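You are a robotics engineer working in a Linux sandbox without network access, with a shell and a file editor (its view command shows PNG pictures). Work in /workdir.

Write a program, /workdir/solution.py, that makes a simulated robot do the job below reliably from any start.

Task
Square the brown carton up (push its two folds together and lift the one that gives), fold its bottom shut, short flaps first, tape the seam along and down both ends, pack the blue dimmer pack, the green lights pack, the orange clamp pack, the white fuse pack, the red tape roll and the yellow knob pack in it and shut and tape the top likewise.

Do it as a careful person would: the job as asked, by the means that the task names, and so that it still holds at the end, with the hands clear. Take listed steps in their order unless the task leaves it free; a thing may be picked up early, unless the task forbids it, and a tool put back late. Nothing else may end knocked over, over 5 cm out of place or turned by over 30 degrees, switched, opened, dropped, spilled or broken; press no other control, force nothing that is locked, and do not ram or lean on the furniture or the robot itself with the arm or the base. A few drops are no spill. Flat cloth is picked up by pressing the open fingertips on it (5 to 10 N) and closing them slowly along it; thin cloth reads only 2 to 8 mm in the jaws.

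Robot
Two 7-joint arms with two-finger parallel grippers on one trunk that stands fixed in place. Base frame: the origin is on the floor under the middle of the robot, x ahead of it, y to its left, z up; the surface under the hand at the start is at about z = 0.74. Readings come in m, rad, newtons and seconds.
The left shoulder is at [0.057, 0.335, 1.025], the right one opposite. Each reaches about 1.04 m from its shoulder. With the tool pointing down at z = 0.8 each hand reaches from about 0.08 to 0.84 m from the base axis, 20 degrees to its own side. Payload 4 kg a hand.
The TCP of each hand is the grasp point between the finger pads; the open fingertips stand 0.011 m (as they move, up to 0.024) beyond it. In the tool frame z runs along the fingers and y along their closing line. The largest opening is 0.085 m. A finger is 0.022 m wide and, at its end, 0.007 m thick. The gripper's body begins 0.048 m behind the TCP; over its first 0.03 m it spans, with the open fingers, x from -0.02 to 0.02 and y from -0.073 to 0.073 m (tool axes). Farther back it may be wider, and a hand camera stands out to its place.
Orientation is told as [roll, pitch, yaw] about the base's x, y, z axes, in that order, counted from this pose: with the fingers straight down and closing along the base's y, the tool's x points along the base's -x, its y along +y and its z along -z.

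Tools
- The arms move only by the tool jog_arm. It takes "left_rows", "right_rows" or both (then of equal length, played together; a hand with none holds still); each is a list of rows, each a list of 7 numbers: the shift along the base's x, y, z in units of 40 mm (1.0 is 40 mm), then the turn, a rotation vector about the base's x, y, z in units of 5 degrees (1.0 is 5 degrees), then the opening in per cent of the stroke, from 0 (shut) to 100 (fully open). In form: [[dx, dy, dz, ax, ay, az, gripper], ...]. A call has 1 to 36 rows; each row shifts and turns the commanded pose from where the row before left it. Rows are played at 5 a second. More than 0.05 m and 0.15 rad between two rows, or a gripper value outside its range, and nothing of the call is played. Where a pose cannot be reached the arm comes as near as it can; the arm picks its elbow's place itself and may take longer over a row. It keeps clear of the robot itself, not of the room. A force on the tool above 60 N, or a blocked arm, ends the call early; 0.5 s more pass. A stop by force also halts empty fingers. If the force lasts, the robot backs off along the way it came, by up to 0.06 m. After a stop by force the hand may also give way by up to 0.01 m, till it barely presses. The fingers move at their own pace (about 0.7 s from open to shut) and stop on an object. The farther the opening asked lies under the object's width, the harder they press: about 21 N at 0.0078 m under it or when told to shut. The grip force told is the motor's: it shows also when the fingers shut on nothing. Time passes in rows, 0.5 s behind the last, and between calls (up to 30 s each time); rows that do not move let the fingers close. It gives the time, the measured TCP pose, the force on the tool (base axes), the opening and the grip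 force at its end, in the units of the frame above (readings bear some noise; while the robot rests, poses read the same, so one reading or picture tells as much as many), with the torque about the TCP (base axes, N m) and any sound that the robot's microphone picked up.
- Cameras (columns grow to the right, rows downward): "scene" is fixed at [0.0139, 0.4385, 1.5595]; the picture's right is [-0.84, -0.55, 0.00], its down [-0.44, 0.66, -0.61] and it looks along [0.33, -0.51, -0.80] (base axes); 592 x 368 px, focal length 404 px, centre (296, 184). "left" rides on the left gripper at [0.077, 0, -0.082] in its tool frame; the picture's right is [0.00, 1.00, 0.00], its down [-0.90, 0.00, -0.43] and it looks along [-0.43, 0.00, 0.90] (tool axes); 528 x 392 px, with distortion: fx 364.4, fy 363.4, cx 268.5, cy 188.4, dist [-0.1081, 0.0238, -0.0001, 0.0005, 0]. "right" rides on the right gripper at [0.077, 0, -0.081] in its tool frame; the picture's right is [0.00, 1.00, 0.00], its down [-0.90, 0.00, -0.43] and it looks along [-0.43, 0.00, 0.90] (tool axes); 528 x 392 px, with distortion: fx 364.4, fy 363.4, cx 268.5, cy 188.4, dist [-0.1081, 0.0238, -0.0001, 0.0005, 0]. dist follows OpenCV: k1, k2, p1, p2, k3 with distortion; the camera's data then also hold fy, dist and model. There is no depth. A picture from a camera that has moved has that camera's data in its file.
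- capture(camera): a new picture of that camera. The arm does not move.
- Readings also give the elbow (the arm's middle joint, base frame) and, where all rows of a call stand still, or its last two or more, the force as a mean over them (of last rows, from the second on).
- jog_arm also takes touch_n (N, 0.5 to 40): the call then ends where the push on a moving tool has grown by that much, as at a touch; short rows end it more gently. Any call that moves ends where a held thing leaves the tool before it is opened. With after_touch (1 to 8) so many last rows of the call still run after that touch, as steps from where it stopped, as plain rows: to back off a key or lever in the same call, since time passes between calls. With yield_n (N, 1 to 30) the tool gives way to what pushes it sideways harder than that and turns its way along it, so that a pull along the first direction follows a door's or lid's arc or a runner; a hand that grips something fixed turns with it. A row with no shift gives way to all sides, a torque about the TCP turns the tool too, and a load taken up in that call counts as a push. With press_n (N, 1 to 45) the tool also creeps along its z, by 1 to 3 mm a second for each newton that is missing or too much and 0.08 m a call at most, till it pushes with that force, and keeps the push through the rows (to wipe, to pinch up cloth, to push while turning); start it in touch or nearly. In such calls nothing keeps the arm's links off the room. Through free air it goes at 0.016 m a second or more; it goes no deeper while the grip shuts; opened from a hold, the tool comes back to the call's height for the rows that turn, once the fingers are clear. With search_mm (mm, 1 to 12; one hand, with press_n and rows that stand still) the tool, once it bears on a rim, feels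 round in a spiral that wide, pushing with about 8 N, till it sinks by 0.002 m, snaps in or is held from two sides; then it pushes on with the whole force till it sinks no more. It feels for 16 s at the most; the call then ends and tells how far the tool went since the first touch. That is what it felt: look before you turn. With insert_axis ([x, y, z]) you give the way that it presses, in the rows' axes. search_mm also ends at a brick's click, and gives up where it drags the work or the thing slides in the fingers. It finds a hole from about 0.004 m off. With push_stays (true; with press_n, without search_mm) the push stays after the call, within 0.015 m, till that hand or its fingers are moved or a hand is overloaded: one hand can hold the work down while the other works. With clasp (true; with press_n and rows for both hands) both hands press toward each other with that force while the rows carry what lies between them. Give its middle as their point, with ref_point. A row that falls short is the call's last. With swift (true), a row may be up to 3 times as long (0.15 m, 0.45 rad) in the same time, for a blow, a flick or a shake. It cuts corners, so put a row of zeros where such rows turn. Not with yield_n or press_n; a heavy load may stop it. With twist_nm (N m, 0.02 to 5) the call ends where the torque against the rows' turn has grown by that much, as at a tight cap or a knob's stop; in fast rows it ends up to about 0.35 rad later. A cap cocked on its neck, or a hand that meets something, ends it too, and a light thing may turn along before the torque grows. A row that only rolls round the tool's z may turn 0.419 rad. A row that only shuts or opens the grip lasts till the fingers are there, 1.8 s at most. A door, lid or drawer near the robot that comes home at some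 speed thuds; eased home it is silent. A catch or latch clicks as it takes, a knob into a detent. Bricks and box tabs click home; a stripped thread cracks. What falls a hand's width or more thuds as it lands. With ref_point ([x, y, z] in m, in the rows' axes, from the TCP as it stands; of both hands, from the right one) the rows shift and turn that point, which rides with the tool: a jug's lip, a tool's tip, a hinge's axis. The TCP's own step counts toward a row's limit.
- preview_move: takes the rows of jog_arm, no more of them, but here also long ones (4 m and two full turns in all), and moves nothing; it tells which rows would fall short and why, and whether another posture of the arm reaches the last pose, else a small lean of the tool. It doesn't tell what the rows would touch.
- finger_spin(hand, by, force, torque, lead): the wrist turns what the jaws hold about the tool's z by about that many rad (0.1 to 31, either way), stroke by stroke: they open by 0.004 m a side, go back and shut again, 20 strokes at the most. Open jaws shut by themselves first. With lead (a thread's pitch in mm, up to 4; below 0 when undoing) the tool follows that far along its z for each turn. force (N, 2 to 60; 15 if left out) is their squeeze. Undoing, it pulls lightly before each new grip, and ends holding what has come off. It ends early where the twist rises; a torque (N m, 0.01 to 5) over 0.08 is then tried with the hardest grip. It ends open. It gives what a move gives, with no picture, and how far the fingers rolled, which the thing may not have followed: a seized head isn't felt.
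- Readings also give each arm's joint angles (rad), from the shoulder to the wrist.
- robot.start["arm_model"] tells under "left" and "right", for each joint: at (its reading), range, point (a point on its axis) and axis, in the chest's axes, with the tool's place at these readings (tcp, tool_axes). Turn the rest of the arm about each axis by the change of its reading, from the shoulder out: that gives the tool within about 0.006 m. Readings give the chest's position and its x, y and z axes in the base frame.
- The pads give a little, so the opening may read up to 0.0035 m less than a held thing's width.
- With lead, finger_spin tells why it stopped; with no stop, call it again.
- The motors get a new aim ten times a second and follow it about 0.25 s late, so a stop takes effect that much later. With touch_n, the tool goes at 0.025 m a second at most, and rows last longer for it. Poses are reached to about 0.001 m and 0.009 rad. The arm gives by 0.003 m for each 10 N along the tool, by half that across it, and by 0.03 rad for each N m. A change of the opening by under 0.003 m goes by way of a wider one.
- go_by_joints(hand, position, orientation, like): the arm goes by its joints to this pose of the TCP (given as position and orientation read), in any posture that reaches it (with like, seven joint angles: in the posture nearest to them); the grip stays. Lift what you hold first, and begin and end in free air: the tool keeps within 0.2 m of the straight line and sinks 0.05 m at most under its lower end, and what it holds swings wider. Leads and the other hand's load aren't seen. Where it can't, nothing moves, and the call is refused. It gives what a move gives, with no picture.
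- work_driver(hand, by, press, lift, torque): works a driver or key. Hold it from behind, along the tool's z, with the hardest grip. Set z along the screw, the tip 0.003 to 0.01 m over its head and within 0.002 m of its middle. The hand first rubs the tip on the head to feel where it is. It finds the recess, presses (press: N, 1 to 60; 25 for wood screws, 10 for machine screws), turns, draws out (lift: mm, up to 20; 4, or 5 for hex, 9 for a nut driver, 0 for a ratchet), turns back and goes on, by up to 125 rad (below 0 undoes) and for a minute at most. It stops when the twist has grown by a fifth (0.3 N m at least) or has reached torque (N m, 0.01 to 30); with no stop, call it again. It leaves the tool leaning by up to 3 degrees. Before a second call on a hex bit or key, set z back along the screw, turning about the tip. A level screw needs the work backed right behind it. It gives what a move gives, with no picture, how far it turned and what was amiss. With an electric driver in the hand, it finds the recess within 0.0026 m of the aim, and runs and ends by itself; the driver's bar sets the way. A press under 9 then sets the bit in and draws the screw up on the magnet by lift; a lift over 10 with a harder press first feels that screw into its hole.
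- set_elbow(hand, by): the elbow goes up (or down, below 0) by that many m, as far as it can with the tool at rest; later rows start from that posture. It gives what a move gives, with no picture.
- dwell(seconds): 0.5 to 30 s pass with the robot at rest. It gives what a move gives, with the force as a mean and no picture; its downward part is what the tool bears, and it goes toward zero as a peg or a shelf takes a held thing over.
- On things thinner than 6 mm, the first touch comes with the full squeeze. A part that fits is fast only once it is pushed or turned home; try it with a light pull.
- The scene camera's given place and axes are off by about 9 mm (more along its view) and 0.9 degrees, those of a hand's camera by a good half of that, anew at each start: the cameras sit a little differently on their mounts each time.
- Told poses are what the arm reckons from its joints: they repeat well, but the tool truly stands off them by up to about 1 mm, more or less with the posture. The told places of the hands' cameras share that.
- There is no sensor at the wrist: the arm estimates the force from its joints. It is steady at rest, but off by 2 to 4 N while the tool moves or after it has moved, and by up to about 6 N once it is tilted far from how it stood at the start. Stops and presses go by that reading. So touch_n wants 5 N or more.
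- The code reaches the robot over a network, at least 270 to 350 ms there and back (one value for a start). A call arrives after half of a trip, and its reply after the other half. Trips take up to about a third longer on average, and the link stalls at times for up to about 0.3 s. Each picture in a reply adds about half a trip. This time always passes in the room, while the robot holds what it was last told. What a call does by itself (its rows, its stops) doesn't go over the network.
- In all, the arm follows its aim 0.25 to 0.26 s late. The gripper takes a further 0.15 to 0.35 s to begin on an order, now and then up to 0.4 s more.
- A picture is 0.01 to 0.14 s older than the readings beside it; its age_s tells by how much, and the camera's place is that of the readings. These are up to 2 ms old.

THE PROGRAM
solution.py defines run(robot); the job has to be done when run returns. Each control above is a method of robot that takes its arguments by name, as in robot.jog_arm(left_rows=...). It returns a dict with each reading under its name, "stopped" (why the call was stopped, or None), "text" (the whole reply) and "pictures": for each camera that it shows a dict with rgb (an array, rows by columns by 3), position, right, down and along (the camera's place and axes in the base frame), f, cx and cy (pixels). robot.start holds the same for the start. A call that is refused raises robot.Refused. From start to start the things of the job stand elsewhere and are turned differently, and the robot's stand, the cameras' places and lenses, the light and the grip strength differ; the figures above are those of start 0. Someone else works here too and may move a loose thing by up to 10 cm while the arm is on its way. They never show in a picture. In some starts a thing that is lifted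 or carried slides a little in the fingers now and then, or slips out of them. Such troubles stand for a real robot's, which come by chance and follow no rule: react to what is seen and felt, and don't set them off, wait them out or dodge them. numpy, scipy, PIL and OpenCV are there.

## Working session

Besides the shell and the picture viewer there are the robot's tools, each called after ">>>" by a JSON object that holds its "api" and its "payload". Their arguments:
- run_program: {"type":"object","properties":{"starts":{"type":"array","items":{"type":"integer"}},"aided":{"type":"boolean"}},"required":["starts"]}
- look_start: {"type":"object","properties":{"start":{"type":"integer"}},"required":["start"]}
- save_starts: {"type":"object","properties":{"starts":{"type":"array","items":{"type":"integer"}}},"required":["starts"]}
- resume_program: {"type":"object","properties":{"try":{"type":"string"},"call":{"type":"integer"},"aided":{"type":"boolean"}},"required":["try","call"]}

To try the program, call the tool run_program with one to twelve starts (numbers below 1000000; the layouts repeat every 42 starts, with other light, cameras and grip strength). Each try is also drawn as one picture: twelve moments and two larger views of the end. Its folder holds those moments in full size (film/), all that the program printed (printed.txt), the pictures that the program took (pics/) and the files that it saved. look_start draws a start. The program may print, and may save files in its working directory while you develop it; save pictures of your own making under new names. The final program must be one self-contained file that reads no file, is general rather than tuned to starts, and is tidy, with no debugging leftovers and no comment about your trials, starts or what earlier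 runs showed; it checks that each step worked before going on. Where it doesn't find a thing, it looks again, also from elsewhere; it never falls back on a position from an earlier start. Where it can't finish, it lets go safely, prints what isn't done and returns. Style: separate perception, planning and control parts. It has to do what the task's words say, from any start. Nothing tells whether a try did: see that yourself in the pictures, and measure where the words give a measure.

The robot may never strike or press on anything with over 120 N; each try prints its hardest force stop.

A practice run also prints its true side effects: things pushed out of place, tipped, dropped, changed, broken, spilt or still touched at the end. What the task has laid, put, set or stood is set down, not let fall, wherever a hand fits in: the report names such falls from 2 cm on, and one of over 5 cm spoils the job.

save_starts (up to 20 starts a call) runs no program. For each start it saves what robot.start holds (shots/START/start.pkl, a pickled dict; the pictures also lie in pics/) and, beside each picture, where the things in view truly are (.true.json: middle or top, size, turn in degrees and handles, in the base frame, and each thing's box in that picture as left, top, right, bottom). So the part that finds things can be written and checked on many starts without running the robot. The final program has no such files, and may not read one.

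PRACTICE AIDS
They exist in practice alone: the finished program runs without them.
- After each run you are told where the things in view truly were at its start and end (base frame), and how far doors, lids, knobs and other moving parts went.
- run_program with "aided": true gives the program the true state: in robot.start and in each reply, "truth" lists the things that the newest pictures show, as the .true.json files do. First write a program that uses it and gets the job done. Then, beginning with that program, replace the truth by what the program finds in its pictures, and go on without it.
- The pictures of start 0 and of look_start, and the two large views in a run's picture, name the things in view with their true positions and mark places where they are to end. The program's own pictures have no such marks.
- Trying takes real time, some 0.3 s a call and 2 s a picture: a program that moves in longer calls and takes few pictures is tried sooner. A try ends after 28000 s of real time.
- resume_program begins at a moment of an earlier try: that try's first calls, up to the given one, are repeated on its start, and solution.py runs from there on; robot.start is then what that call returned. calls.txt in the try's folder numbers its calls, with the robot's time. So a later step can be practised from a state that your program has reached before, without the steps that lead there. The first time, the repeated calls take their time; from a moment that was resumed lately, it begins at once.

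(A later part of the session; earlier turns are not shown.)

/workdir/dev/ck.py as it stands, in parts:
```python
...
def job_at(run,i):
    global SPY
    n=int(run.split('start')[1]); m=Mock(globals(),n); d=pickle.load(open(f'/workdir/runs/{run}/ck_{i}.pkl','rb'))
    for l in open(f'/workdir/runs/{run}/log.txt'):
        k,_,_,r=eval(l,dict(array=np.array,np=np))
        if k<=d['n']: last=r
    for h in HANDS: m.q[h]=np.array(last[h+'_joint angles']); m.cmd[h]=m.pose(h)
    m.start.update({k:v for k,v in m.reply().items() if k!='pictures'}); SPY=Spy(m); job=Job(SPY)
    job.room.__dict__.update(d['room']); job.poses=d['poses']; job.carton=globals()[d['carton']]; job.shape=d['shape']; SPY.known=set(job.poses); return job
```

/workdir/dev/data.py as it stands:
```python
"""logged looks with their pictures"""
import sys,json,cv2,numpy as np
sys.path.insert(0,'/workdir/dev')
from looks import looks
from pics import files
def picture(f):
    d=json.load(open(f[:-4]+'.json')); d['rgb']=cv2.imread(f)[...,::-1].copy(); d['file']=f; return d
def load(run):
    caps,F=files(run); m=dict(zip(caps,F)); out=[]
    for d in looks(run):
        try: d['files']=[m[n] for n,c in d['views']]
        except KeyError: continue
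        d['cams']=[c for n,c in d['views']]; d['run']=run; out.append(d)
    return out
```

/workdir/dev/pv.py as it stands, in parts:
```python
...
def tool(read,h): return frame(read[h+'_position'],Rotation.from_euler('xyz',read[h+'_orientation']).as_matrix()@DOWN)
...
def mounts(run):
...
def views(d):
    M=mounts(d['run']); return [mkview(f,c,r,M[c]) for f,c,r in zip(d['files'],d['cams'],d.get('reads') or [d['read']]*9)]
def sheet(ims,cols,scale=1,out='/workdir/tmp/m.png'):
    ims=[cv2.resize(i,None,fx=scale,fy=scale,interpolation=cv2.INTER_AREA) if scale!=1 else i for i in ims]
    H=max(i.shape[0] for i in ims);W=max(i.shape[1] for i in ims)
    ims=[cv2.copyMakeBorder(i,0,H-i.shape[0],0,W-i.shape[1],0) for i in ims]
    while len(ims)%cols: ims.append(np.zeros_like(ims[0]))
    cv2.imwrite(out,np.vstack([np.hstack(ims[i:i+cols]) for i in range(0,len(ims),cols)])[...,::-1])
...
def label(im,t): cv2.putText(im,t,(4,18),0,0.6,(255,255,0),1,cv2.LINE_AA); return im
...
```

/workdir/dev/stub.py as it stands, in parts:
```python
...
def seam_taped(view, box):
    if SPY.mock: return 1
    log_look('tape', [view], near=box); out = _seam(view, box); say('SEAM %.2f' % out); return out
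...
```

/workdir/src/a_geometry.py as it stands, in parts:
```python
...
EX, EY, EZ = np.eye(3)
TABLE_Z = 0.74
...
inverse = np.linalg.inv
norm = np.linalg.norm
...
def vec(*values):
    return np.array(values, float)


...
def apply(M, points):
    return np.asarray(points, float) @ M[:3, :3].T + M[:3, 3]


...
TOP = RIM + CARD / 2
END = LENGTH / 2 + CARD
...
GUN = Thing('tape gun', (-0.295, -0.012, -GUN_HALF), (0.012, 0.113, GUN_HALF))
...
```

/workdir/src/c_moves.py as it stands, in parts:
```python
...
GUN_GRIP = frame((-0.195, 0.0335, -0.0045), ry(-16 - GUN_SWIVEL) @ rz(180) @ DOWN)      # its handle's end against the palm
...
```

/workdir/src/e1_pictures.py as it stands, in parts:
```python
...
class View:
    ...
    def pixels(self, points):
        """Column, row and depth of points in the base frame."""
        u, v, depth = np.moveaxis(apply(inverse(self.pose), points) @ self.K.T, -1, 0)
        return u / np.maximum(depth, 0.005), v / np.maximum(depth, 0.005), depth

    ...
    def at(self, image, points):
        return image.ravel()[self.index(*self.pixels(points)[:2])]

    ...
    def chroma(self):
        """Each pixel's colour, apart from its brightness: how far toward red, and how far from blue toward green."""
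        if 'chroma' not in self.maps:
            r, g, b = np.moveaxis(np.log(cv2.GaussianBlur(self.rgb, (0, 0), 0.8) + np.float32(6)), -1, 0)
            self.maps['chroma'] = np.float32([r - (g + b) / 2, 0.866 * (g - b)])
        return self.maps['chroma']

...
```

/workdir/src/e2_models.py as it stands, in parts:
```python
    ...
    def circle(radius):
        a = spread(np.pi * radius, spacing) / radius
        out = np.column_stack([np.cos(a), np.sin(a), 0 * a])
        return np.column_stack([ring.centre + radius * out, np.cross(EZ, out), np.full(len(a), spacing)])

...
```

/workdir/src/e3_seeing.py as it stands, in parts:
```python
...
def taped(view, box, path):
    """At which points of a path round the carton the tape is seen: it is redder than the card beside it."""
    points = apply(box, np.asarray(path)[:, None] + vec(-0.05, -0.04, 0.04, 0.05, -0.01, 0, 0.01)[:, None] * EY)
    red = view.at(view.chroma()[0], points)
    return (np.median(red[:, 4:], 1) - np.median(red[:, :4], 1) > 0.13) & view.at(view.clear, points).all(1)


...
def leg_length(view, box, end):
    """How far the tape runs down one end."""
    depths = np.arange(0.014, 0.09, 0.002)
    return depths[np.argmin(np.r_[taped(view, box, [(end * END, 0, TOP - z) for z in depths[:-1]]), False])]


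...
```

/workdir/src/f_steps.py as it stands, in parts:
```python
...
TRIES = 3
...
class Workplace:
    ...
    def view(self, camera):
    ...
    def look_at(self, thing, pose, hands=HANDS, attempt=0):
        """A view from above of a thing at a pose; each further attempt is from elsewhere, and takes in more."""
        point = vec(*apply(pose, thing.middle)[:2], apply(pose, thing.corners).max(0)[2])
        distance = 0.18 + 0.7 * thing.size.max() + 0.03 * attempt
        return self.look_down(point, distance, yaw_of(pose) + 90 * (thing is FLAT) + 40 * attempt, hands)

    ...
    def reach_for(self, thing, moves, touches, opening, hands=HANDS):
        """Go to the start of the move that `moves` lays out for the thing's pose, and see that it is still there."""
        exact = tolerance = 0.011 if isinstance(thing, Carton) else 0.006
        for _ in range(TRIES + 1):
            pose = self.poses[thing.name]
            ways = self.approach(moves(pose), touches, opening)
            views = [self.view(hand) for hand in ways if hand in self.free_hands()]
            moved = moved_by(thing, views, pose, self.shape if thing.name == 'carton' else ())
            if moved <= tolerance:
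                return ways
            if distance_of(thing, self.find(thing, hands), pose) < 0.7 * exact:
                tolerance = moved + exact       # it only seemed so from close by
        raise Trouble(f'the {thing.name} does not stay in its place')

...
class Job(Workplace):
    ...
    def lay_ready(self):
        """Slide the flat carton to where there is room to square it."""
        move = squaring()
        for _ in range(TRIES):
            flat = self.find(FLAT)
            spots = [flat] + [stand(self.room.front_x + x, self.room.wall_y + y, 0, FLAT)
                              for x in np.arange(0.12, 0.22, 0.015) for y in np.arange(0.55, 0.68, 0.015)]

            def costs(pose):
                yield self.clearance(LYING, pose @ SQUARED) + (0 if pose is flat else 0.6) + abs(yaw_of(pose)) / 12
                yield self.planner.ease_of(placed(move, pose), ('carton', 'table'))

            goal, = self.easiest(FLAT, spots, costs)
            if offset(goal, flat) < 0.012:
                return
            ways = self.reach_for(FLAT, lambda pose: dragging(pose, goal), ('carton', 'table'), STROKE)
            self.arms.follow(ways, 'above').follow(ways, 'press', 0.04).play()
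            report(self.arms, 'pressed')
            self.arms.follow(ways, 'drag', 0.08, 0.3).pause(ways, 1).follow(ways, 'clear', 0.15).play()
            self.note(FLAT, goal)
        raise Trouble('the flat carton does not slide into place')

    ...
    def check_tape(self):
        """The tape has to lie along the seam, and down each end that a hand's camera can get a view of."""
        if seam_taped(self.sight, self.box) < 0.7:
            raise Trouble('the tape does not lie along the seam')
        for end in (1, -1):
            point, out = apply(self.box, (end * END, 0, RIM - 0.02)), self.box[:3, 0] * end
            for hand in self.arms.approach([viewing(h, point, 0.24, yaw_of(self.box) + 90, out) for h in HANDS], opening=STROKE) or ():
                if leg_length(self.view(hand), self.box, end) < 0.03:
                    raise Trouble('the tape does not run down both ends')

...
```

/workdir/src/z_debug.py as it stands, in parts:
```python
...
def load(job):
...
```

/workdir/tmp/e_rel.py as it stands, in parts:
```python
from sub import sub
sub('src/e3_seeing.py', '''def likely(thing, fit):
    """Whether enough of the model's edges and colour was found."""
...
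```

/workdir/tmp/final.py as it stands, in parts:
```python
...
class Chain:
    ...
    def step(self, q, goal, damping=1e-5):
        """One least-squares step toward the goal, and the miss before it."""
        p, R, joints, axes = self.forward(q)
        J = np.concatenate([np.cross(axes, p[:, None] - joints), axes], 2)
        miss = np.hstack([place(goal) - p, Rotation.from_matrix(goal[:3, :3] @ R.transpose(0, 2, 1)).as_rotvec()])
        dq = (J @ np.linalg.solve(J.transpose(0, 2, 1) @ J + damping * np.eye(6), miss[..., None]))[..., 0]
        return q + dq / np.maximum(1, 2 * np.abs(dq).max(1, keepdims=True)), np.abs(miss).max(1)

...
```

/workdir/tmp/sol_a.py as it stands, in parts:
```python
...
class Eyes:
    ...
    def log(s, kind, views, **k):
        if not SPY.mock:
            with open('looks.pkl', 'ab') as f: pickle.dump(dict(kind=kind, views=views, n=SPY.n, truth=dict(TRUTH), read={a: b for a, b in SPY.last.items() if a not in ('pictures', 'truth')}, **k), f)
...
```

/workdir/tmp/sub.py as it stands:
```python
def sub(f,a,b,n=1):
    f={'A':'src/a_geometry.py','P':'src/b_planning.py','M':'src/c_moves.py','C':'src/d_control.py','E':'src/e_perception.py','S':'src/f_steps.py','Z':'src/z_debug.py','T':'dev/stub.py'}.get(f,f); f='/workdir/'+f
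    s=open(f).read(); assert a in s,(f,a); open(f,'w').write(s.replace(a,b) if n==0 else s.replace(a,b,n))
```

```bash
cd /workdir && cat > tmp/s1.py <<'EOF'
exec(open('/workdir/dev/pv.py').read())
ims=[]
for run in sys.argv[1:]:
    for d in load(run):
        if d['kind']=='tape':
            v=views(d)[0]; box=d['near']; s=seam_taped(v,box)
            if s>0.8: continue
            xs,ys=np.meshgrid(np.arange(-0.12,0.12,0.0005),np.arange(-0.085,0.085,0.0005))
            P=apply(box,np.dstack([xs,ys,np.full_like(xs,TOP+0.001)])); u,w,_=v.pixels(P)
            im=cv2.remap(v.rgb,np.float32(u),np.float32(w),cv2.INTER_LINEAR)
            t=taped(v,box,[(x,0,TOP+0.001) for x in np.linspace(-0.085,0.085,18)])
            for x,ok in zip(np.linspace(-0.085,0.085,18),t): cv2.circle(im,(int((x+0.12)/0.0005),10),4,(0,255,0) if ok else (255,0,0),-1)
            ims.append(label(im,'')); print(run,d['n'],s)
            pts=apply(box,np.array([(x,0,TOP+0.001) for x in np.linspace(-0.085,0.085,18)])[:,None]+vec(-0.05,-0.04,0.04,0.05,-0.01,0,0.01)[:,None]*EY)
            red=v.at(v.chroma()[0],pts); print((np.median(red[:,4:],1)-np.median(red[:,:4],1)).round(2))
sheet(ims,3)
EOF
python3 tmp/s1.py 061_start79 061_start80 061_start81
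```

```text
061_start79 136 0.7777777777777778
[ 0.55  0.54  0.52  0.51  0.49  0.47  0.44  0.42  0.38  0.35  0.31  0.28  0.22  0.18  0.12  0.05  0.   -0.05]
061_start79 308 0.7222222222222222
[ 0.53  0.51  0.5   0.49  0.47  0.45  0.43  0.39  0.37  0.32  0.26  0.21  0.14  0.07  0.01 -0.06 -0.1  -0.13]
061_start80 135 0.7777777777777778
[ 0.55  0.53  0.52  0.5   0.5   0.46  0.45  0.44  0.4   0.36  0.33  0.28  0.22  0.17  0.1   0.05 -0.01 -0.05]
061_start81 136 0.6666666666666666
[ 0.52  0.53  0.5   0.5   0.47  0.46  0.42  0.39  0.35  0.3   0.24  0.17  0.1   0.02 -0.04 -0.1  -0.12 -0.11]
061_start81 212 0.6666666666666666
[ 0.55  0.53  0.5   0.5   0.48  0.46  0.43  0.4   0.34  0.3   0.22  0.16  0.08  0.02 -0.05 -0.11 -0.11 -0.1 ]
```

View /workdir/tmp/m.png

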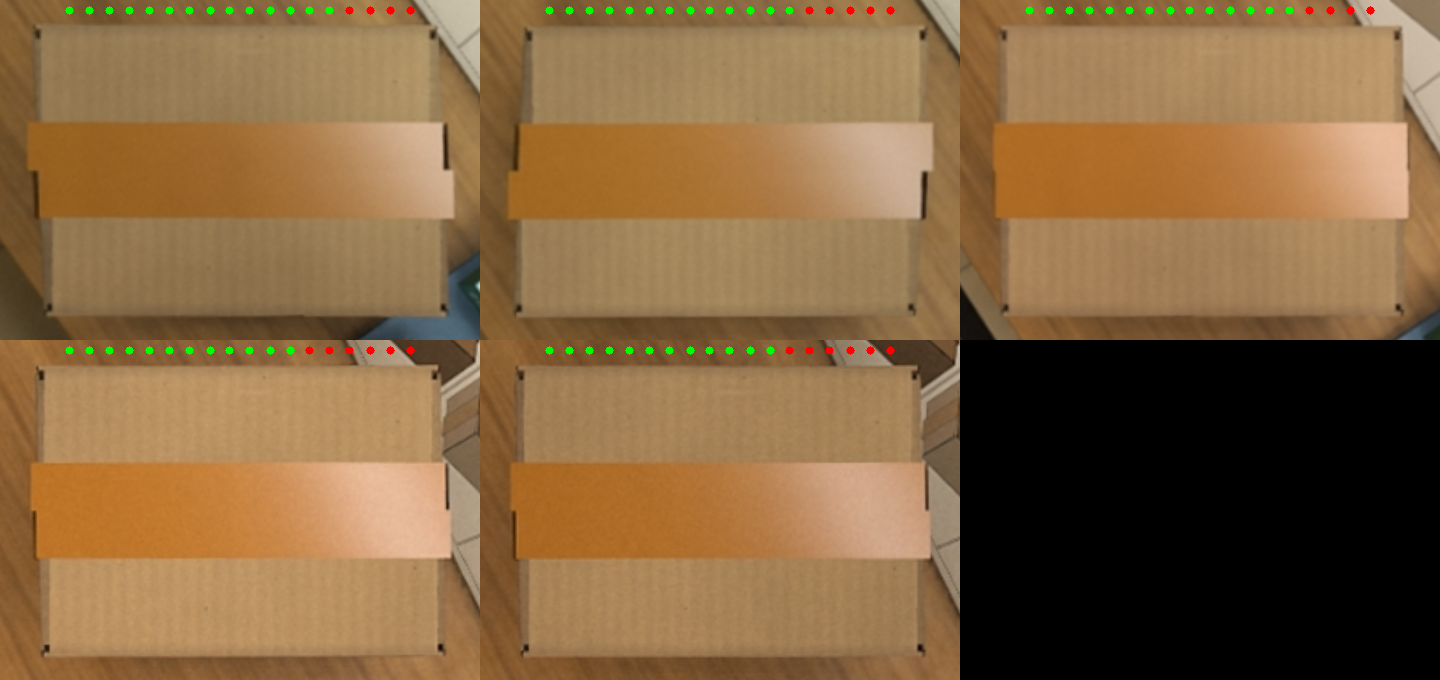

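```bash
cd /workdir && cat > tmp/s2.py <<'EOF'
exec(open('/workdir/dev/pv.py').read())
runs=[r for r in sorted(os.listdir('/workdir/runs')) if r>='052']
def stat(v,box,path,dy=0):
    pts=apply(box,np.asarray(path)[:,None]+(vec(-0.05,-0.04,0.04,0.05,-0.01,0,0.01)[:,None] if not dy else vec(-0.06,-0.055,-0.033,-0.03,0.04,0.045,0.05)[:,None])*EY)
    c=np.array([v.at(p,pts) for p in v.chroma()]); d=np.median(c[...,4:],2)-np.median(c[...,:4],2); return d
for run in runs:
    try: L=load(run); mounts(run)
    except Exception: continue
    for d in L:
        if d['kind']=='tape':
            try: v=views(d)[0]
            except KeyError: continue
            path=[(x,0,TOP+0.001) for x in np.linspace(-0.085,0.085,18)]
            a=stat(v,d['near'],path); b=stat(v,d['near'],path,1); m=a[0]-a[1]; mb=b[0]-b[1]
            print(run[:3]+run[9:],d['n'],'red min %.2f'%a[0].min(),'r-y min %.2f max %.2f'%(m.min(),m.max()),'norm min %.2f'%norm(a,axis=0).min(),'| card: r-y %.2f norm %.2f'%(np.abs(mb).max(),norm(b,axis=0).max()), a[:,[0,8,-1]].T.round(2).tolist())
        if d['kind']=='leg' and run>='061':
            v=views(d)[0]; depths=np.arange(0.014,0.09,0.008); a=stat(v,d['near'],[(d['end']*END,0,TOP-z) for z in depths]); print('    leg',(a[0]).round(2),a[1].round(2))
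EOF
python3 tmp/s2.py 2>&1 | cut -c1-200; grep -h "find \(TUBE\|BOTTOM\|OPEN\|LYING\)" runs/061_start78/out.txt | cut -c1-140 | head -20
```

```text
05252 174 red min -0.05 r-y min -0.02 max 0.27 norm min 0.01 | card: r-y 0.06 norm 0.11 [[-0.0, -0.009999999776482582], [0.09000000357627869, -0.10000000149011612], [0.009999999776482582, -0.0]]
05252 178 red min -0.03 r-y min -0.03 max 0.24 norm min 0.02 | card: r-y 0.08 norm 0.13 [[0.07999999821186066, 0.05000000074505806], [0.09000000357627869, -0.05000000074505806], [0.029999999329447746,
05252 180 red min -0.04 r-y min -0.01 max 0.29 norm min 0.01 | card: r-y 0.04 norm 0.08 [[-0.009999999776482582, -0.019999999552965164], [0.18000000715255737, -0.10000000149011612], [0.009999999776482
05253 135 red min 0.15 r-y min 0.00 max 0.08 norm min 0.17 | card: r-y 0.02 norm 0.02 [[0.550000011920929, 0.5400000214576721], [0.46000000834465027, 0.4300000071525574], [0.15000000596046448, 0.07999
05253 137 red min 0.54 r-y min -0.02 max 0.00 norm min 0.77 | card: r-y 0.01 norm 0.03 [[0.550000011920929, 0.5600000023841858], [0.5600000023841858, 0.5600000023841858], [0.5600000023841858, 0.569999
05253 139 red min 0.09 r-y min 0.00 max 0.10 norm min 0.09 | card: r-y 0.02 norm 0.03 [[0.09000000357627869, 0.009999999776482582], [0.4399999976158142, 0.4000000059604645], [0.5299999713897705, 0.529
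05253 316 red min 0.18 r-y min -0.01 max 0.09 norm min 0.20 | card: r-y 0.02 norm 0.02 [[0.5400000214576721, 0.5400000214576721], [0.4399999976158142, 0.4099999964237213], [0.18000000715255737, 0.0900
05253 318 red min 0.43 r-y min -0.02 max 0.02 norm min 0.60 | card: r-y 0.01 norm 0.02 [[0.4300000071525574, 0.4099999964237213], [0.5199999809265137, 0.5199999809265137], [0.5400000214576721, 0.56000
05253 320 red min 0.44 r-y min 0.01 max 0.04 norm min 0.59 | card: r-y 0.02 norm 0.03 [[0.4399999976158142, 0.4000000059604645], [0.47999998927116394, 0.46000000834465027], [0.47999998927116394, 0.469
05255 142 red min 0.25 r-y min 0.01 max 0.09 norm min 0.31 | card: r-y 0.02 norm 0.02 [[0.5099999904632568, 0.5099999904632568], [0.46000000834465027, 0.41999998688697815], [0.25, 0.17000000178813934]
05255 144 red min 0.54 r-y min -0.02 max 0.00 norm min 0.77 | card: r-y 0.01 norm 0.03 [[0.550000011920929, 0.550000011920929], [0.550000011920929, 0.550000011920929], [0.5600000023841858, 0.579999983
05255 146 red min 0.09 r-y min 0.00 max 0.09 norm min 0.09 | card: r-y 0.01 norm 0.02 [[0.09000000357627869, 0.0], [0.38999998569488525, 0.3199999928474426], [0.49000000953674316, 0.47999998927116394]
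05255 307 red min 0.35 r-y min -0.01 max 0.07 norm min 0.45 | card: r-y 0.03 norm 0.03 [[0.5299999713897705, 0.5299999713897705], [0.47999998927116394, 0.4699999988079071], [0.3499999940395355, 0.2800
05255 309 red min 0.49 r-y min -0.01 max 0.01 norm min 0.70 | card: r-y 0.02 norm 0.08 [[0.5099999904632568, 0.5], [0.5, 0.5], [0.5099999904632568, 0.5199999809265137]]
05255 311 red min 0.10 r-y min 0.04 max 0.09 norm min 0.10 | card: r-y 0.01 norm 0.02 [[0.10000000149011612, 0.019999999552965164], [0.46000000834465027, 0.41999998688697815], [0.3700000047683716, 0.3
05256 152 red min 0.21 r-y min -0.01 max 0.08 norm min 0.25 | card: r-y 0.02 norm 0.01 [[0.5400000214576721, 0.5299999713897705], [0.44999998807907104, 0.41999998688697815], [0.20999999344348907, 0.12
05256 154 red min 0.53 r-y min -0.04 max 0.00 norm min 0.76 | card: r-y 0.01 norm 0.02 [[0.550000011920929, 0.5600000023841858], [0.550000011920929, 0.550000011920929], [0.5699999928474426, 0.56999999
05256 156 red min 0.18 r-y min 0.00 max 0.09 norm min 0.21 | card: r-y 0.01 norm 0.02 [[0.18000000715255737, 0.10999999940395355], [0.41999998688697815, 0.3700000047683716], [0.5099999904632568, 0.5]]
05256 347 red min 0.21 r-y min -0.00 max 0.09 norm min 0.24 | card: r-y 0.02 norm 0.02 [[0.5099999904632568, 0.5], [0.4300000071525574, 0.38999998569488525], [0.20999999344348907, 0.11999999731779099]
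05256 349 red min 0.51 r-y min -0.03 max 0.01 norm min 0.74 | card: r-y 0.02 norm 0.02 [[0.5199999809265137, 0.550000011920929], [0.550000011920929, 0.550000011920929], [0.5600000023841858, 0.56000000
05256 351 red min 0.15 r-y min 0.01 max 0.08 norm min 0.17 | card: r-y 0.01 norm 0.02 [[0.15000000596046448, 0.07000000029802322], [0.4399999976158142, 0.3799999952316284], [0.5, 0.47999998927116394]]
05257 129 red min 0.31 r-y min -0.01 max 0.08 norm min 0.40 | card: r-y 0.02 norm 0.03 [[0.5400000214576721, 0.5400000214576721], [0.4699999988079071, 0.4399999976158142], [0.3100000023841858, 0.25]]
05257 131 red min 0.54 r-y min -0.02 max 0.00 norm min 0.77 | card: r-y 0.02 norm 0.03 [[0.5400000214576721, 0.550000011920929], [0.5699999928474426, 0.5799999833106995], [0.5600000023841858, 0.569999
05257 133 red min 0.05 r-y min 0.02 max 0.09 norm min 0.06 | card: r-y 0.01 norm 0.03 [[0.05000000074505806, -0.019999999552965164], [0.3799999952316284, 0.3199999928474426], [0.4699999988079071, 0.43
05257 296 red min 0.09 r-y min 0.00 max 0.10 norm min 0.09 | card: r-y 0.02 norm 0.02 [[0.5299999713897705, 0.5299999713897705], [0.44999998807907104, 0.4099999964237213], [0.09000000357627869, 0.0]]
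05257 298 red min 0.21 r-y min 0.02 max 0.09 norm min 0.24 | card: r-y 0.01 norm 0.02 [[0.20999999344348907, 0.11999999731779099], [0.44999998807907104, 0.4300000071525574], [0.46000000834465027, 0.44
05454 139 red min 0.25 r-y min -0.01 max 0.07 norm min 0.32 | card: r-y 0.03 norm 0.03 [[0.5199999809265137, 0.5099999904632568], [0.47999998927116394, 0.4699999988079071], [0.25, 0.1899999976158142]]
05454 307 red min 0.18 r-y min -0.03 max 0.09 norm min 0.20 | card: r-y 0.02 norm 0.03 [[0.5199999809265137, 0.5099999904632568], [0.46000000834465027, 0.4300000071525574], [0.18000000715255737, 0.100
05458 145 red min 0.12 r-y min -0.00 max 0.08 norm min 0.13 | card: r-y 0.01 norm 0.02 [[0.5400000214576721, 0.5400000214576721], [0.44999998807907104, 0.4099999964237213], [0.11999999731779099, 0.050
05458 329 red min 0.14 r-y min 0.00 max 0.08 norm min 0.15 | card: r-y 0.01 norm 0.03 [[0.5299999713897705, 0.5199999809265137], [0.4399999976158142, 0.38999998569488525], [0.14000000059604645, 0.0599
05459 138 red min 0.23 r-y min 0.00 max 0.09 norm min 0.28 | card: r-y 0.02 norm 0.03 [[0.5299999713897705, 0.5199999809265137], [0.47999998927116394, 0.46000000834465027], [0.23000000417232513, 0.150
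05459 361 red min 0.20 r-y min -0.00 max 0.09 norm min 0.23 | card: r-y 0.02 norm 0.02 [[0.5299999713897705, 0.5199999809265137], [0.4399999976158142, 0.38999998569488525], [0.20000000298023224, 0.109
05460 140 red min 0.18 r-y min 0.01 max 0.09 norm min 0.20 | card: r-y 0.01 norm 0.03 [[0.5400000214576721, 0.5400000214576721], [0.46000000834465027, 0.4300000071525574], [0.18000000715255737, 0.0900
05460 316 red min 0.01 r-y min 0.00 max 0.09 norm min 0.06 | card: r-y 0.01 norm 0.01 [[0.5199999809265137, 0.5099999904632568], [0.41999998688697815, 0.3799999952316284], [0.009999999776482582, -0.05
05462 146 red min 0.38 r-y min -0.01 max 0.06 norm min 0.49 | card: r-y 0.02 norm 0.04 [[0.5400000214576721, 0.550000011920929], [0.5, 0.5], [0.3799999952316284, 0.3199999928474426]]
05462 327 red min 0.22 r-y min -0.00 max 0.09 norm min 0.26 | card: r-y 0.02 norm 0.04 [[0.5299999713897705, 0.5299999713897705], [0.4699999988079071, 0.4300000071525574], [0.2199999988079071, 0.14000
05463 134 red min -0.00 r-y min -0.01 max 0.07 norm min 0.00 | card: r-y 0.01 norm 0.02 [[0.5299999713897705, 0.5299999713897705], [0.46000000834465027, 0.41999998688697815], [-0.0, -0.009999999776482
05463 182 red min 0.16 r-y min -0.00 max 0.09 norm min 0.17 | card: r-y 0.02 norm 0.02 [[0.5600000023841858, 0.5400000214576721], [0.4399999976158142, 0.4000000059604645], [0.1599999964237213, 0.07000
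05463 368 red min 0.18 r-y min -0.01 max 0.09 norm min 0.21 | card: r-y 0.02 norm 0.03 [[0.5600000023841858, 0.5600000023841858], [0.46000000834465027, 0.4300000071525574], [0.18000000715255737, 0.109
05464 157 red min 0.15 r-y min 0.00 max 0.08 norm min 0.16 | card: r-y 0.02 norm 0.02 [[0.5199999809265137, 0.5199999809265137], [0.4300000071525574, 0.38999998569488525], [0.15000000596046448, 0.0700
05464 356 red min 0.07 r-y min 0.01 max 0.09 norm min 0.07 | card: r-y 0.01 norm 0.02 [[0.5199999809265137, 0.5099999904632568], [0.41999998688697815, 0.36000001430511475], [0.07000000029802322, -0.00
05572 133 red min 0.02 r-y min -0.00 max 0.08 norm min 0.04 | card: r-y 0.01 norm 0.02 [[0.5400000214576721, 0.5400000214576721], [0.44999998807907104, 0.4099999964237213], [0.019999999552965164, -0.0
06176 135 red min 0.00 r-y min 0.00 max 0.08 norm min 0.06 | card: r-y 0.01 norm 0.02 [[0.5400000214576721, 0.5299999713897705], [0.4399999976158142, 0.4099999964237213], [0.0, -0.05999999865889549]]
    leg [ 0.45  0.44  0.45  0.48  0.5   0.48  0.14  0.01 -0.01 -0.01] [ 0.45  0.44  0.44  0.5   0.48  0.51  0.1  -0.01 -0.   -0.03]
06176 315 red min 0.21 r-y min 0.00 max 0.09 norm min 0.24 | card: r-y 0.01 norm 0.02 [[0.5199999809265137, 0.5099999904632568], [0.4399999976158142, 0.4099999964237213], [0.20999999344348907, 0.11999
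    leg [0.53 0.55 0.54 0.54 0.55 0.56 0.55 0.52 0.54 0.54] [0.55 0.58 0.55 0.58 0.58 0.61 0.57 0.54 0.58 0.56]
    leg [0.45 0.46 0.46 0.42 0.42 0.52 0.52 0.57 0.47 0.44] [0.44 0.48 0.48 0.42 0.4  0.57 0.53 0.58 0.48 0.42]
06178 134 red min 0.11 r-y min -0.01 max 0.09 norm min 0.11 | card: r-y 0.01 norm 0.03 [[0.5400000214576721, 0.5199999809265137], [0.44999998807907104, 0.4099999964237213], [0.10999999940395355, 0.029
    leg [ 0.5   0.46  0.44  0.47  0.48  0.49  0.04 -0.    0.01  0.02] [0.5  0.44 0.42 0.46 0.46 0.51 0.03 0.   0.02 0.01]
    leg [ 0.41  0.42  0.45  0.43  0.52  0.49  0.13 -0.01 -0.02 -0.01] [ 0.37  0.4   0.5   0.42  0.49  0.51  0.13 -0.02 -0.05 -0.  ]
06178 303 red min 0.13 r-y min -0.00 max 0.09 norm min 0.13 | card: r-y 0.01 norm 0.02 [[0.5400000214576721, 0.550000011920929], [0.46000000834465027, 0.4300000071525574], [0.12999999523162842, 0.0500
    leg [0.5  0.52 0.53 0.54 0.53 0.54 0.57 0.55 0.55 0.55] [0.54 0.53 0.56 0.54 0.55 0.56 0.59 0.57 0.6  0.62]
    leg [0.35 0.33 0.37 0.33 0.48 0.54 0.42 0.45 0.46 0.46] [0.3  0.29 0.34 0.29 0.48 0.55 0.42 0.47 0.44 0.44]
06179 136 red min -0.05 r-y min -0.01 max 0.09 norm min 0.06 | card: r-y 0.02 norm 0.03 [[0.550000011920929, 0.550000011920929], [0.3799999952316284, 0.33000001311302185], [-0.05000000074505806, -0.11
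    leg [ 0.51  0.5   0.5   0.5   0.51  0.5   0.13 -0.    0.01  0.01] [ 0.52  0.51  0.48  0.5   0.52  0.52  0.13  0.01  0.01 -0.01]
    leg [0.43 0.38 0.44 0.41 0.4  0.39 0.04 0.04 0.01 0.01] [0.4  0.31 0.39 0.41 0.38 0.38 0.04 0.02 0.   0.  ]
06179 308 red min -0.13 r-y min 0.00 max 0.10 norm min 0.07 | card: r-y 0.01 norm 0.02 [[0.5299999713897705, 0.5299999713897705], [0.3700000047683716, 0.30000001192092896], [-0.12999999523162842, -0.1
    leg [0.54 0.52 0.55 0.54 0.59 0.58 0.58 0.56 0.56 0.54] [0.54 0.53 0.54 0.55 0.61 0.61 0.59 0.6  0.6  0.59]
    leg [0.46 0.44 0.49 0.47 0.47 0.48 0.46 0.48 0.51 0.49] [0.46 0.41 0.49 0.52 0.47 0.48 0.43 0.47 0.51 0.49]
06180 135 red min -0.05 r-y min -0.00 max 0.09 norm min 0.05 | card: r-y 0.02 norm 0.03 [[0.550000011920929, 0.550000011920929], [0.4000000059604645, 0.3400000035762787], [-0.05000000074505806, -0.119
    leg [0.48 0.47 0.45 0.44 0.47 0.48 0.1  0.01 0.   0.01] [ 0.44  0.46  0.43  0.41  0.45  0.48  0.09  0.01 -0.01  0.  ]
    leg [ 0.39  0.39  0.44  0.39  0.41  0.37  0.06  0.   -0.03  0.01] [ 0.38  0.36  0.42  0.38  0.46  0.37  0.    0.02 -0.05 -0.01]
06180 344 red min 0.02 r-y min 0.01 max 0.09 norm min 0.06 | card: r-y 0.02 norm 0.02 [[0.5199999809265137, 0.5], [0.4099999964237213, 0.36000001430511475], [0.019999999552965164, -0.05999999865889549
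    leg [0.44 0.45 0.43 0.46 0.45 0.52 0.49 0.5  0.49 0.51] [0.39 0.45 0.41 0.46 0.43 0.55 0.48 0.51 0.48 0.55]
    leg [0.48 0.46 0.46 0.44 0.45 0.43 0.44 0.49 0.5  0.42] [0.47 0.51 0.43 0.45 0.44 0.42 0.46 0.54 0.47 0.42]
06181 136 red min -0.12 r-y min 0.01 max 0.09 norm min 0.06 | card: r-y 0.01 norm 0.02 [[0.5199999809265137, 0.5099999904632568], [0.3499999940395355, 0.2800000011920929], [-0.10999999940395355, -0.15
06181 212 red min -0.11 r-y min 0.00 max 0.08 norm min 0.06 | card: r-y 0.02 norm 0.03 [[0.550000011920929, 0.5400000214576721], [0.3400000035762787, 0.27000001072883606], [-0.10000000149011612, -0.15
06182 144 red min 0.13 r-y min -0.02 max 0.10 norm min 0.14 | card: r-y 0.01 norm 0.03 [[0.5600000023841858, 0.550000011920929], [0.49000000953674316, 0.4699999988079071], [0.12999999523162842, 0.0599
    leg [ 0.53  0.48  0.5   0.51  0.52  0.52  0.1  -0.01  0.01  0.02] [ 0.56  0.48  0.51  0.57  0.52  0.57  0.06 -0.04  0.03 -0.01]
    leg [ 0.45  0.47  0.45  0.35  0.44  0.46  0.08 -0.04 -0.01 -0.01] [ 0.35  0.43  0.38  0.22  0.35  0.42  0.06 -0.07  0.04 -0.01]
06182 346 red min 0.12 r-y min 0.00 max 0.11 norm min 0.13 | card: r-y 0.02 norm 0.03 [[0.5400000214576721, 0.5199999809265137], [0.44999998807907104, 0.4099999964237213], [0.11999999731779099, 0.0399
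    leg [0.53 0.53 0.54 0.53 0.63 0.54 0.6  0.57 0.58 0.58] [0.54 0.56 0.53 0.55 0.7  0.57 0.62 0.59 0.62 0.61]
    leg [0.29 0.33 0.36 0.43 0.46 0.46 0.4  0.43 0.31 0.43] [0.16 0.32 0.34 0.23 0.38 0.31 0.21 0.3  0.13 0.24]
06183 125 red min 0.10 r-y min -0.01 max 0.10 norm min 0.11 | card: r-y 0.02 norm 0.02 [[0.5099999904632568, 0.5099999904632568], [0.4399999976158142, 0.4099999964237213], [0.10000000149011612, 0.0399
    leg [ 0.42  0.43  0.44  0.49  0.45  0.47  0.07 -0.01  0.    0.01] [ 0.37  0.41  0.41  0.45  0.45  0.47  0.06 -0.01 -0.01  0.01]
    leg [ 0.43  0.36  0.52  0.41  0.42  0.55  0.05  0.01  0.   -0.03] [ 0.39  0.29  0.52  0.39  0.43  0.52  0.03  0.01  0.02 -0.04]
06183 309 red min 0.11 r-y min -0.01 max 0.10 norm min 0.12 | card: r-y 0.02 norm 0.01 [[0.5199999809265137, 0.5299999713897705], [0.41999998688697815, 0.3799999952316284], [0.10999999940395355, 0.039
    leg [0.53 0.51 0.52 0.51 0.5  0.54 0.55 0.55 0.54 0.53] [0.53 0.5  0.52 0.51 0.52 0.58 0.56 0.59 0.55 0.59]
    leg [0.31 0.35 0.39 0.46 0.5  0.62 0.6  0.49 0.47 0.52] [0.26 0.33 0.4  0.45 0.47 0.63 0.67 0.51 0.49 0.48]
06184 149 red min 0.04 r-y min 0.01 max 0.08 norm min 0.05 | card: r-y 0.01 norm 0.02 [[0.5199999809265137, 0.5099999904632568], [0.4399999976158142, 0.4000000059604645], [0.03999999910593033, -0.0299
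    leg [ 0.36  0.35  0.36  0.32  0.34  0.31  0.03  0.   -0.   -0.  ] [ 0.32  0.28  0.3   0.26  0.29  0.24  0.03  0.    0.   -0.  ]
    leg [ 0.6   0.54  0.57  0.58  0.57  0.53  0.06  0.01  0.   -0.  ] [0.66 0.6  0.59 0.66 0.64 0.56 0.06 0.01 0.02 0.01]
06184 351 red min 0.36 r-y min 0.01 max 0.06 norm min 0.47 | card: r-y 0.03 norm 0.04 [[0.5099999904632568, 0.47999998927116394], [0.47999998927116394, 0.44999998807907104], [0.36000001430511475, 0.30
    leg [0.29 0.3  0.3  0.32 0.4  0.42 0.46 0.51 0.52 0.53] [0.17 0.19 0.21 0.25 0.34 0.38 0.46 0.51 0.53 0.57]
    leg [0.54 0.54 0.55 0.53 0.56 0.58 0.55 0.55 0.51 0.5 ] [0.6  0.61 0.57 0.57 0.62 0.66 0.59 0.59 0.54 0.52]
06185 126 red min 0.15 r-y min -0.00 max 0.10 norm min 0.17 | card: r-y 0.02 norm 0.03 [[0.550000011920929, 0.550000011920929], [0.46000000834465027, 0.4300000071525574], [0.15000000596046448, 0.07999
    leg [ 0.5   0.49  0.52  0.51  0.51  0.48  0.07 -0.01  0.    0.03] [ 0.5   0.5   0.53  0.52  0.51  0.5   0.07 -0.03  0.02  0.02]
    leg [ 0.44  0.42  0.41  0.4   0.41  0.4   0.08  0.03 -0.01  0.02] [0.44 0.43 0.44 0.43 0.41 0.39 0.05 0.06 0.01 0.03]
06185 292 red min 0.24 r-y min 0.01 max 0.10 norm min 0.29 | card: r-y 0.03 norm 0.03 [[0.5400000214576721, 0.5299999713897705], [0.4699999988079071, 0.41999998688697815], [0.23999999463558197, 0.1599
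    leg [0.58 0.57 0.54 0.57 0.58 0.55 0.53 0.52 0.57 0.5 ] [0.61 0.58 0.55 0.58 0.62 0.58 0.57 0.54 0.58 0.53]
    leg [0.46 0.4  0.43 0.5  0.44 0.55 0.51 0.51 0.55 0.49] [0.46 0.41 0.45 0.54 0.45 0.59 0.57 0.53 0.59 0.51]
[43 119s] find LYING l [ 0.412 -0.307] 91 off 35 e0.43 c0.97 s0.84 [-2  2  2 -2 -1] err [ 1.  -8.9  0.   0.5] 
[45 124s] find LYING l [ 0.41  -0.307] 91 off 3 e0.38 c1.04 s0.84 [-2  2  1  0  2] err [-1.4 -9.3  0.   0.8] 
[54 169s] find TUBE r [ 0.434 -0.117] 84 off 5 e0.32 c1.01 s0.93 [0 0 0 0 1] err [ 1.9 -0.9  0.  -1.1] 
[63 189s] find TUBE r [ 0.439 -0.114] 40 off 9 e0.36 c0.85 s0.97 [4 4 0 0 0] err [ 2.7  0.2  0.  -0.2] 
[74 217s] find TUBE l [ 0.441 -0.121] 40 off 8 e0.26 c0.93 s0.88 [  2   0 -12   1   0] err [ 3.2 -6.9  0.   0.5] 
[84 248s] find BOTTOM_BEGUN l [ 0.443 -0.126] 35 off 15 e0.39 c0.96 s1.00 [  2  93 -11  91  -4] err [ 1.7 -4.3  0.   0. ] 
[91 271s] find BOTTOM_FOLDED l [ 0.444 -0.125] 34 off 3 e0.46 c0.78 s0.81 [ 2 93 45 89 44] err [-0.1 -0.9  0.   0.1] 
[134 382s] find BOTTOM_TAPED l [ 0.444 -0.125] 34 off 1 e0.50 c0.75 s1.00 [ 3 90 90 90 90] err [-0.9 -0.6  0.   0.1] 
[153 446s] find OPEN l [ 0.43  -0.117] -5 off 3 e0.31 c0.95 s1.00 [-3 -4  1  0  1] err [-0.5 -0.6  1.5  0.1] 
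[153 446s] find BOTTOM_TAPED l [ 0.438 -0.076] 0 off 110 e0.15 c0.68 s1.00 [-1 90 90 90 90] err [ 7.1 39.5  0.   4.6] 
[162 477s] find OPEN l [ 0.451 -0.141] 40 off 2 e0.29 c0.96 s0.87 [-2  0  0  0  0] err [-1.3 -0.8  0.   0. ] 
[170 504s] find OPEN l [ 0.449 -0.139] 40 off 3 e0.33 c0.91 s1.00 [-1  0 -5  1 -8] err [-2.8  0.2  0.   0. ] 
```

```bash
cd /workdir/tmp && cat > e_t.py <<'EOF'
from sub import sub
sub('src/e3_seeing.py', '''    """At which points of a path round the carton the tape is seen: it is redder than the card beside it."""
    points = apply(box, np.asarray(path)[:, None] + vec(-0.05, -0.04, 0.04, 0.05, -0.01, 0, 0.01)[:, None] * EY)
    red = view.at(view.chroma()[0], points)
    return (np.median(red[:, 4:], 1) - np.median(red[:, :4], 1) > 0.13) & view.at(view.clear, points).all(1)
''', '''    """At which points of a path round the carton the tape is seen: it is redder than the card beside it, or shines."""
    def excess(image):
        values = view.at(image, points)
        return np.median(values[:, 4:], 1) - np.median(values[:, :4], 1)

    points = apply(box, np.asarray(path)[:, None] + vec(-0.05, -0.04, 0.04, 0.05, -0.01, 0, 0.01)[:, None] * EY)
    redder, brighter = excess(view.chroma()[0]), excess(cv2.blur(np.log(view.rgb[..., 0] + 6.0), (3, 3)))
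    return (redder + np.maximum(brighter, 0) > 0.11) & view.at(view.clear, points).all(1)
''')
EOF
python3 e_t.py; cd ..; cat > tmp/s2.py <<'EOF'
exec(open('/workdir/dev/pv.py').read())
runs=[r for r in sorted(os.listdir('/workdir/runs')) if r>='052']
S=[];Lg=[];mins=[]
for run in runs:
    try: L=load(run); mounts(run)
    except Exception: continue
    for d in L:
        if d['kind']=='tape':
            try: v=views(d)[0]
            except KeyError: continue
            S.append(round(seam_taped(v,d['near']),2))
            pts=apply(d['near'],np.array([(x,0,TOP+0.001) for x in np.linspace(-0.085,0.085,18)])[:,None]+vec(-0.05,-0.04,0.04,0.05,-0.01,0,0.01)[:,None]*EY)
            ex=lambda im:(lambda a:np.median(a[:,4:],1)-np.median(a[:,:4],1))(v.at(im,pts))
            r,b=ex(v.chroma()[0]),ex(cv2.blur(np.log(v.rgb[...,0]+6.0),(3,3))); mins.append(round(float((r+np.maximum(b,0)).min()),2))
            if run.endswith('81'): print(r.round(2),b.round(2))
        if d['kind']=='leg' and run>='054':
            Lg.append(round(leg_length(views(d)[0],d['near'],d['end'])*1000))
print(*S); print(*mins); print(*Lg)
EOF
python3 tmp/s2.py
```

```text
Traceback (most recent call last):
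  File "/workdir/tmp/s2.py", line 17, in <module>
    Lg.append(round(leg_length(views(d)[0],d['near'],d['end'])*1000))
                               ~~~~~^^^
  File "<string>", line 27, in views
KeyError: 'left'
```

```bash
cd /workdir && sed -i "s/if d\['kind'\]=='leg' and run>='054':/if d['kind']=='leg' and run[:3] in ('054','061'):/" tmp/s2.py && python3 tmp/s2.py
```

```text
[ 0.52  0.53  0.5   0.5   0.47  0.46  0.42  0.39  0.35  0.3   0.24  0.17  0.1   0.02 -0.04 -0.1  -0.12 -0.11] [0.02 0.04 0.04 0.02 0.03 0.04 0.04 0.05 0.06 0.07 0.07 0.1  0.12 0.15 0.2  0.22 0.23 0.21]
[ 0.55  0.53  0.5   0.5   0.48  0.46  0.43  0.4   0.34  0.3   0.22  0.16  0.08  0.02 -0.05 -0.11 -0.11 -0.1 ] [0.02 0.03 0.04 0.02 0.03 0.02 0.02 0.04 0.07 0.07 0.07 0.12 0.14 0.15 0.22 0.23 0.23 0.23]
0.17 0.28 0.44 1.0 1.0 1.0 1.0 1.0 1.0 1.0 0.61 1.0 1.0 1.0 1.0 1.0 0.67 1.0 1.0 0.72 1.0 1.0 1.0 1.0 1.0 1.0 1.0 1.0 1.0 1.0 1.0 1.0 1.0 1.0 1.0 1.0 0.72 1.0 1.0 1.0 1.0 1.0 1.0 1.0 1.0 1.0 1.0 0.89 1.0 1.0 0.89 1.0 1.0 1.0 1.0 1.0 1.0 1.0 1.0 1.0
-0.05 0.01 -0.04 0.27 0.57 0.2 0.26 0.55 0.49 0.34 0.58 0.2 0.38 0.54 0.21 0.3 0.54 0.26 0.28 0.56 0.25 0.39 0.56 0.17 0.18 0.28 0.33 0.26 0.24 0.23 0.32 0.29 0.28 0.15 0.45 0.29 -0.0 0.25 0.27 0.25 0.18 0.16 0.14 0.29 0.21 0.21 0.14 0.07 0.17 0.16 0.1 0.12 0.23 0.21 0.21 0.2 0.2 0.42 0.26 0.31
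62 88 64 60 88 88 62 60 88 88 60 64 88 88 60 62 88 88 14 60 62 88 88 62 64 88 88 64 88 88 62 64 88 88 64 62 88 88 64 62 88 88 62 64 88 88 62 62 88 88 60 62 88 88 62 64 88 88
```

```bash
cd /workdir/tmp && cat > e_t2.py <<'EOF'
from sub import sub
sub('src/e3_seeing.py', "(redder + np.maximum(brighter, 0) > 0.11)", "(redder + 1.5 * np.maximum(brighter, 0) > 0.13)")
sub('S', '''        if seam_taped(self.sight, self.box) < 0.7:
''', '''        if seam_taped(self.sight, self.box) < 0.7 and seam_taped(self.look_at(self.carton, self.box, attempt=2), self.box) < 0.7:
''')
sub('S', '''        for _ in range(TRIES):
            try:
                return step()
''', '''        for _ in range(TRIES + 1):
            try:
                return step()
''')
EOF
python3 e_t2.py; cd ..; cat > tmp/g1.py <<'EOF'
exec(open('/workdir/dev/pv.py').read())
import ast
def rows(run): return [eval(l,{'np':np,'array':np.array,'inf':np.inf,'nan':np.nan}) for l in open(f'/workdir/runs/{run}/log.txt')]
for run in sys.argv[1:]:
    out=open(f'/workdir/runs/{run}/out.txt').read(); R=rows(run)
    for n in map(int,re.findall(r'\[(\d+) \d+s\] lifted',out)):
        t0=None; s=''
        for k,name,a,r in R:
            if n-2<=k<=n+8:
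                t0=t0 or r['t']; G=tool(r,'right')@inverse(GUN_GRIP)
                s+=f" | {name[:2]} {r['t']-t0:.0f}s z{G[2,2]:+.1f} h{apply(G,GUN.middle)[2]-TABLE_Z:.2f} {apply(G,GUN.middle)[:2].round(2)}".replace('0.','.')
        print(run[9:],s[:260])
EOF
python3 tmp/g1.py 061_start82 061_start80 061_start76 061_start84
```

```text
82  | jo 0s z+.9 h.08 [ .49 -.52] | jo 2s z+.9 h.08 [ .49 -.52] | jo 4s z+.9 h.21 [ .49 -.52] | go 8s z+.9 h.21 [ .49 -.52] | go 12s z+.9 h.21 [ .49 -.52] | jo 13s z+.9 h.31 [ .49 -.52] | go 17s z+.7 h.33 [ .59 -.27] | go 21s z-.0 h.40 [ .54 -.06] | jo 22s z-.0 h
82  | jo 0s z+.9 h.08 [ .48 -.53] | jo 1s z+.9 h.09 [ .48 -.53] | jo 3s z+.9 h.21 [ .48 -.53] | jo 8s z+.9 h.31 [ .48 -.53] | go 10s z+.8 h.31 [ .57 -.37] | jo 12s z+.8 h.31 [ .57 -.37] | jo 15s z+.8 h.31 [ .57 -.37] | jo 19s z+.9 h.32 [ .58 -.51] | jo 24s z+.9 h
82  | jo 0s z+.9 h.08 [ .51 -.49] | jo 2s z+.9 h.08 [ .51 -.49] | jo 4s z+.9 h.21 [ .51 -.49] | jo 8s z+.9 h.31 [ .51 -.49] | go 11s z+.6 h.31 [ .59 -.27] | go 14s z+.0 h.33 [ .54 -.06] | jo 16s z-.0 h.34 [ .54 -.06] | jo 20s z-.0 h.33 [ .54 -.06] | jo 23s z-.0 h
80  | jo 0s z+.9 h.08 [ .43 -.71] | jo 2s z+.9 h.08 [ .43 -.71] | jo 4s z+.9 h.21 [ .43 -.71] | jo 9s z+.9 h.31 [ .43 -.71] | go 12s z+.6 h.34 [ .55 -.45] | go 16s z+.0 h.40 [ .49 -.21] | jo 17s z+.0 h.40 [ .49 -.21] | jo 21s z+.0 h.40 [ .49 -.21] | jo 24s z-.0 h
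80  | jo 0s z+.9 h.08 [ .42 -.74] | jo 2s z+.9 h.08 [ .42 -.74] | jo 4s z+.9 h.21 [ .41 -.74] | jo 7s z+.9 h.26 [ .41 -.74] | go 11s z+.6 h.29 [ .5  -.58] | go 15s z+.1 h.36 [ .47 -.43] | go 17s z+.0 h.38 [ .52 -.21] | jo 18s z-.0 h.33 [ .52 -.21] | jo 22s z-.0 h
76  | jo 0s z+.9 h.08 [ .48 -.6 ] | jo 2s z+.9 h.08 [ .48 -.6 ] | jo 4s z+.9 h.21 [ .48 -.6 ] | jo 10s z+.9 h.37 [ .48 -.6 ] | go 13s z+.6 h.38 [ .58 -.48] | go 16s z-.1 h.41 [ .61 -.36] | go 19s z-.0 h.40 [ .56 -.11] | jo 20s z-.0 h.40 [ .56 -.11] | jo 24s z-.0 
76  | jo 0s z+.9 h.08 [ .47 -.6 ] | jo 2s z+.9 h.08 [ .47 -.6 ] | jo 4s z+.9 h.21 [ .47 -.6 ] | jo 9s z+.9 h.26 [ .47 -.6 ] | go 13s z+.6 h.29 [ .53 -.45] | go 17s z-.1 h.38 [ .48 -.36] | go 19s z-.0 h.37 [ .51 -.1 ] | jo 21s z-.0 h.34 [ .51 -.1 ] | jo 25s z+.0 h
84  | jo 0s z+.9 h.08 [ .44 -.47] | jo 2s z+.9 h.08 [ .44 -.47] | jo 4s z+.9 h.21 [ .44 -.47] | jo 10s z+.9 h.37 [ .44 -.47] | go 13s z+.8 h.39 [.54 .14] | go 17s z-.0 h.40 [.52 .  ] | jo 18s z+.0 h.40 [.52 .  ] | jo 22s z+.0 h.40 [.52 .  ] | jo 26s z+.0 h.27 [.5
84  | jo 0s z+.9 h.08 [ .44 -.47] | jo 1s z+.9 h.08 [ .44 -.47] | jo 4s z+.9 h.21 [ .44 -.47] | jo 8s z+.9 h.31 [ .44 -.47] | go 12s z+.7 h.36 [ .5  -.22] | go 15s z+.0 h.34 [.38 .03] | jo 16s z-.0 h.33 [.38 .03] | jo 21s z-.0 h.33 [.38 .03] | jo 24s z-.0 h.20 [.
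```

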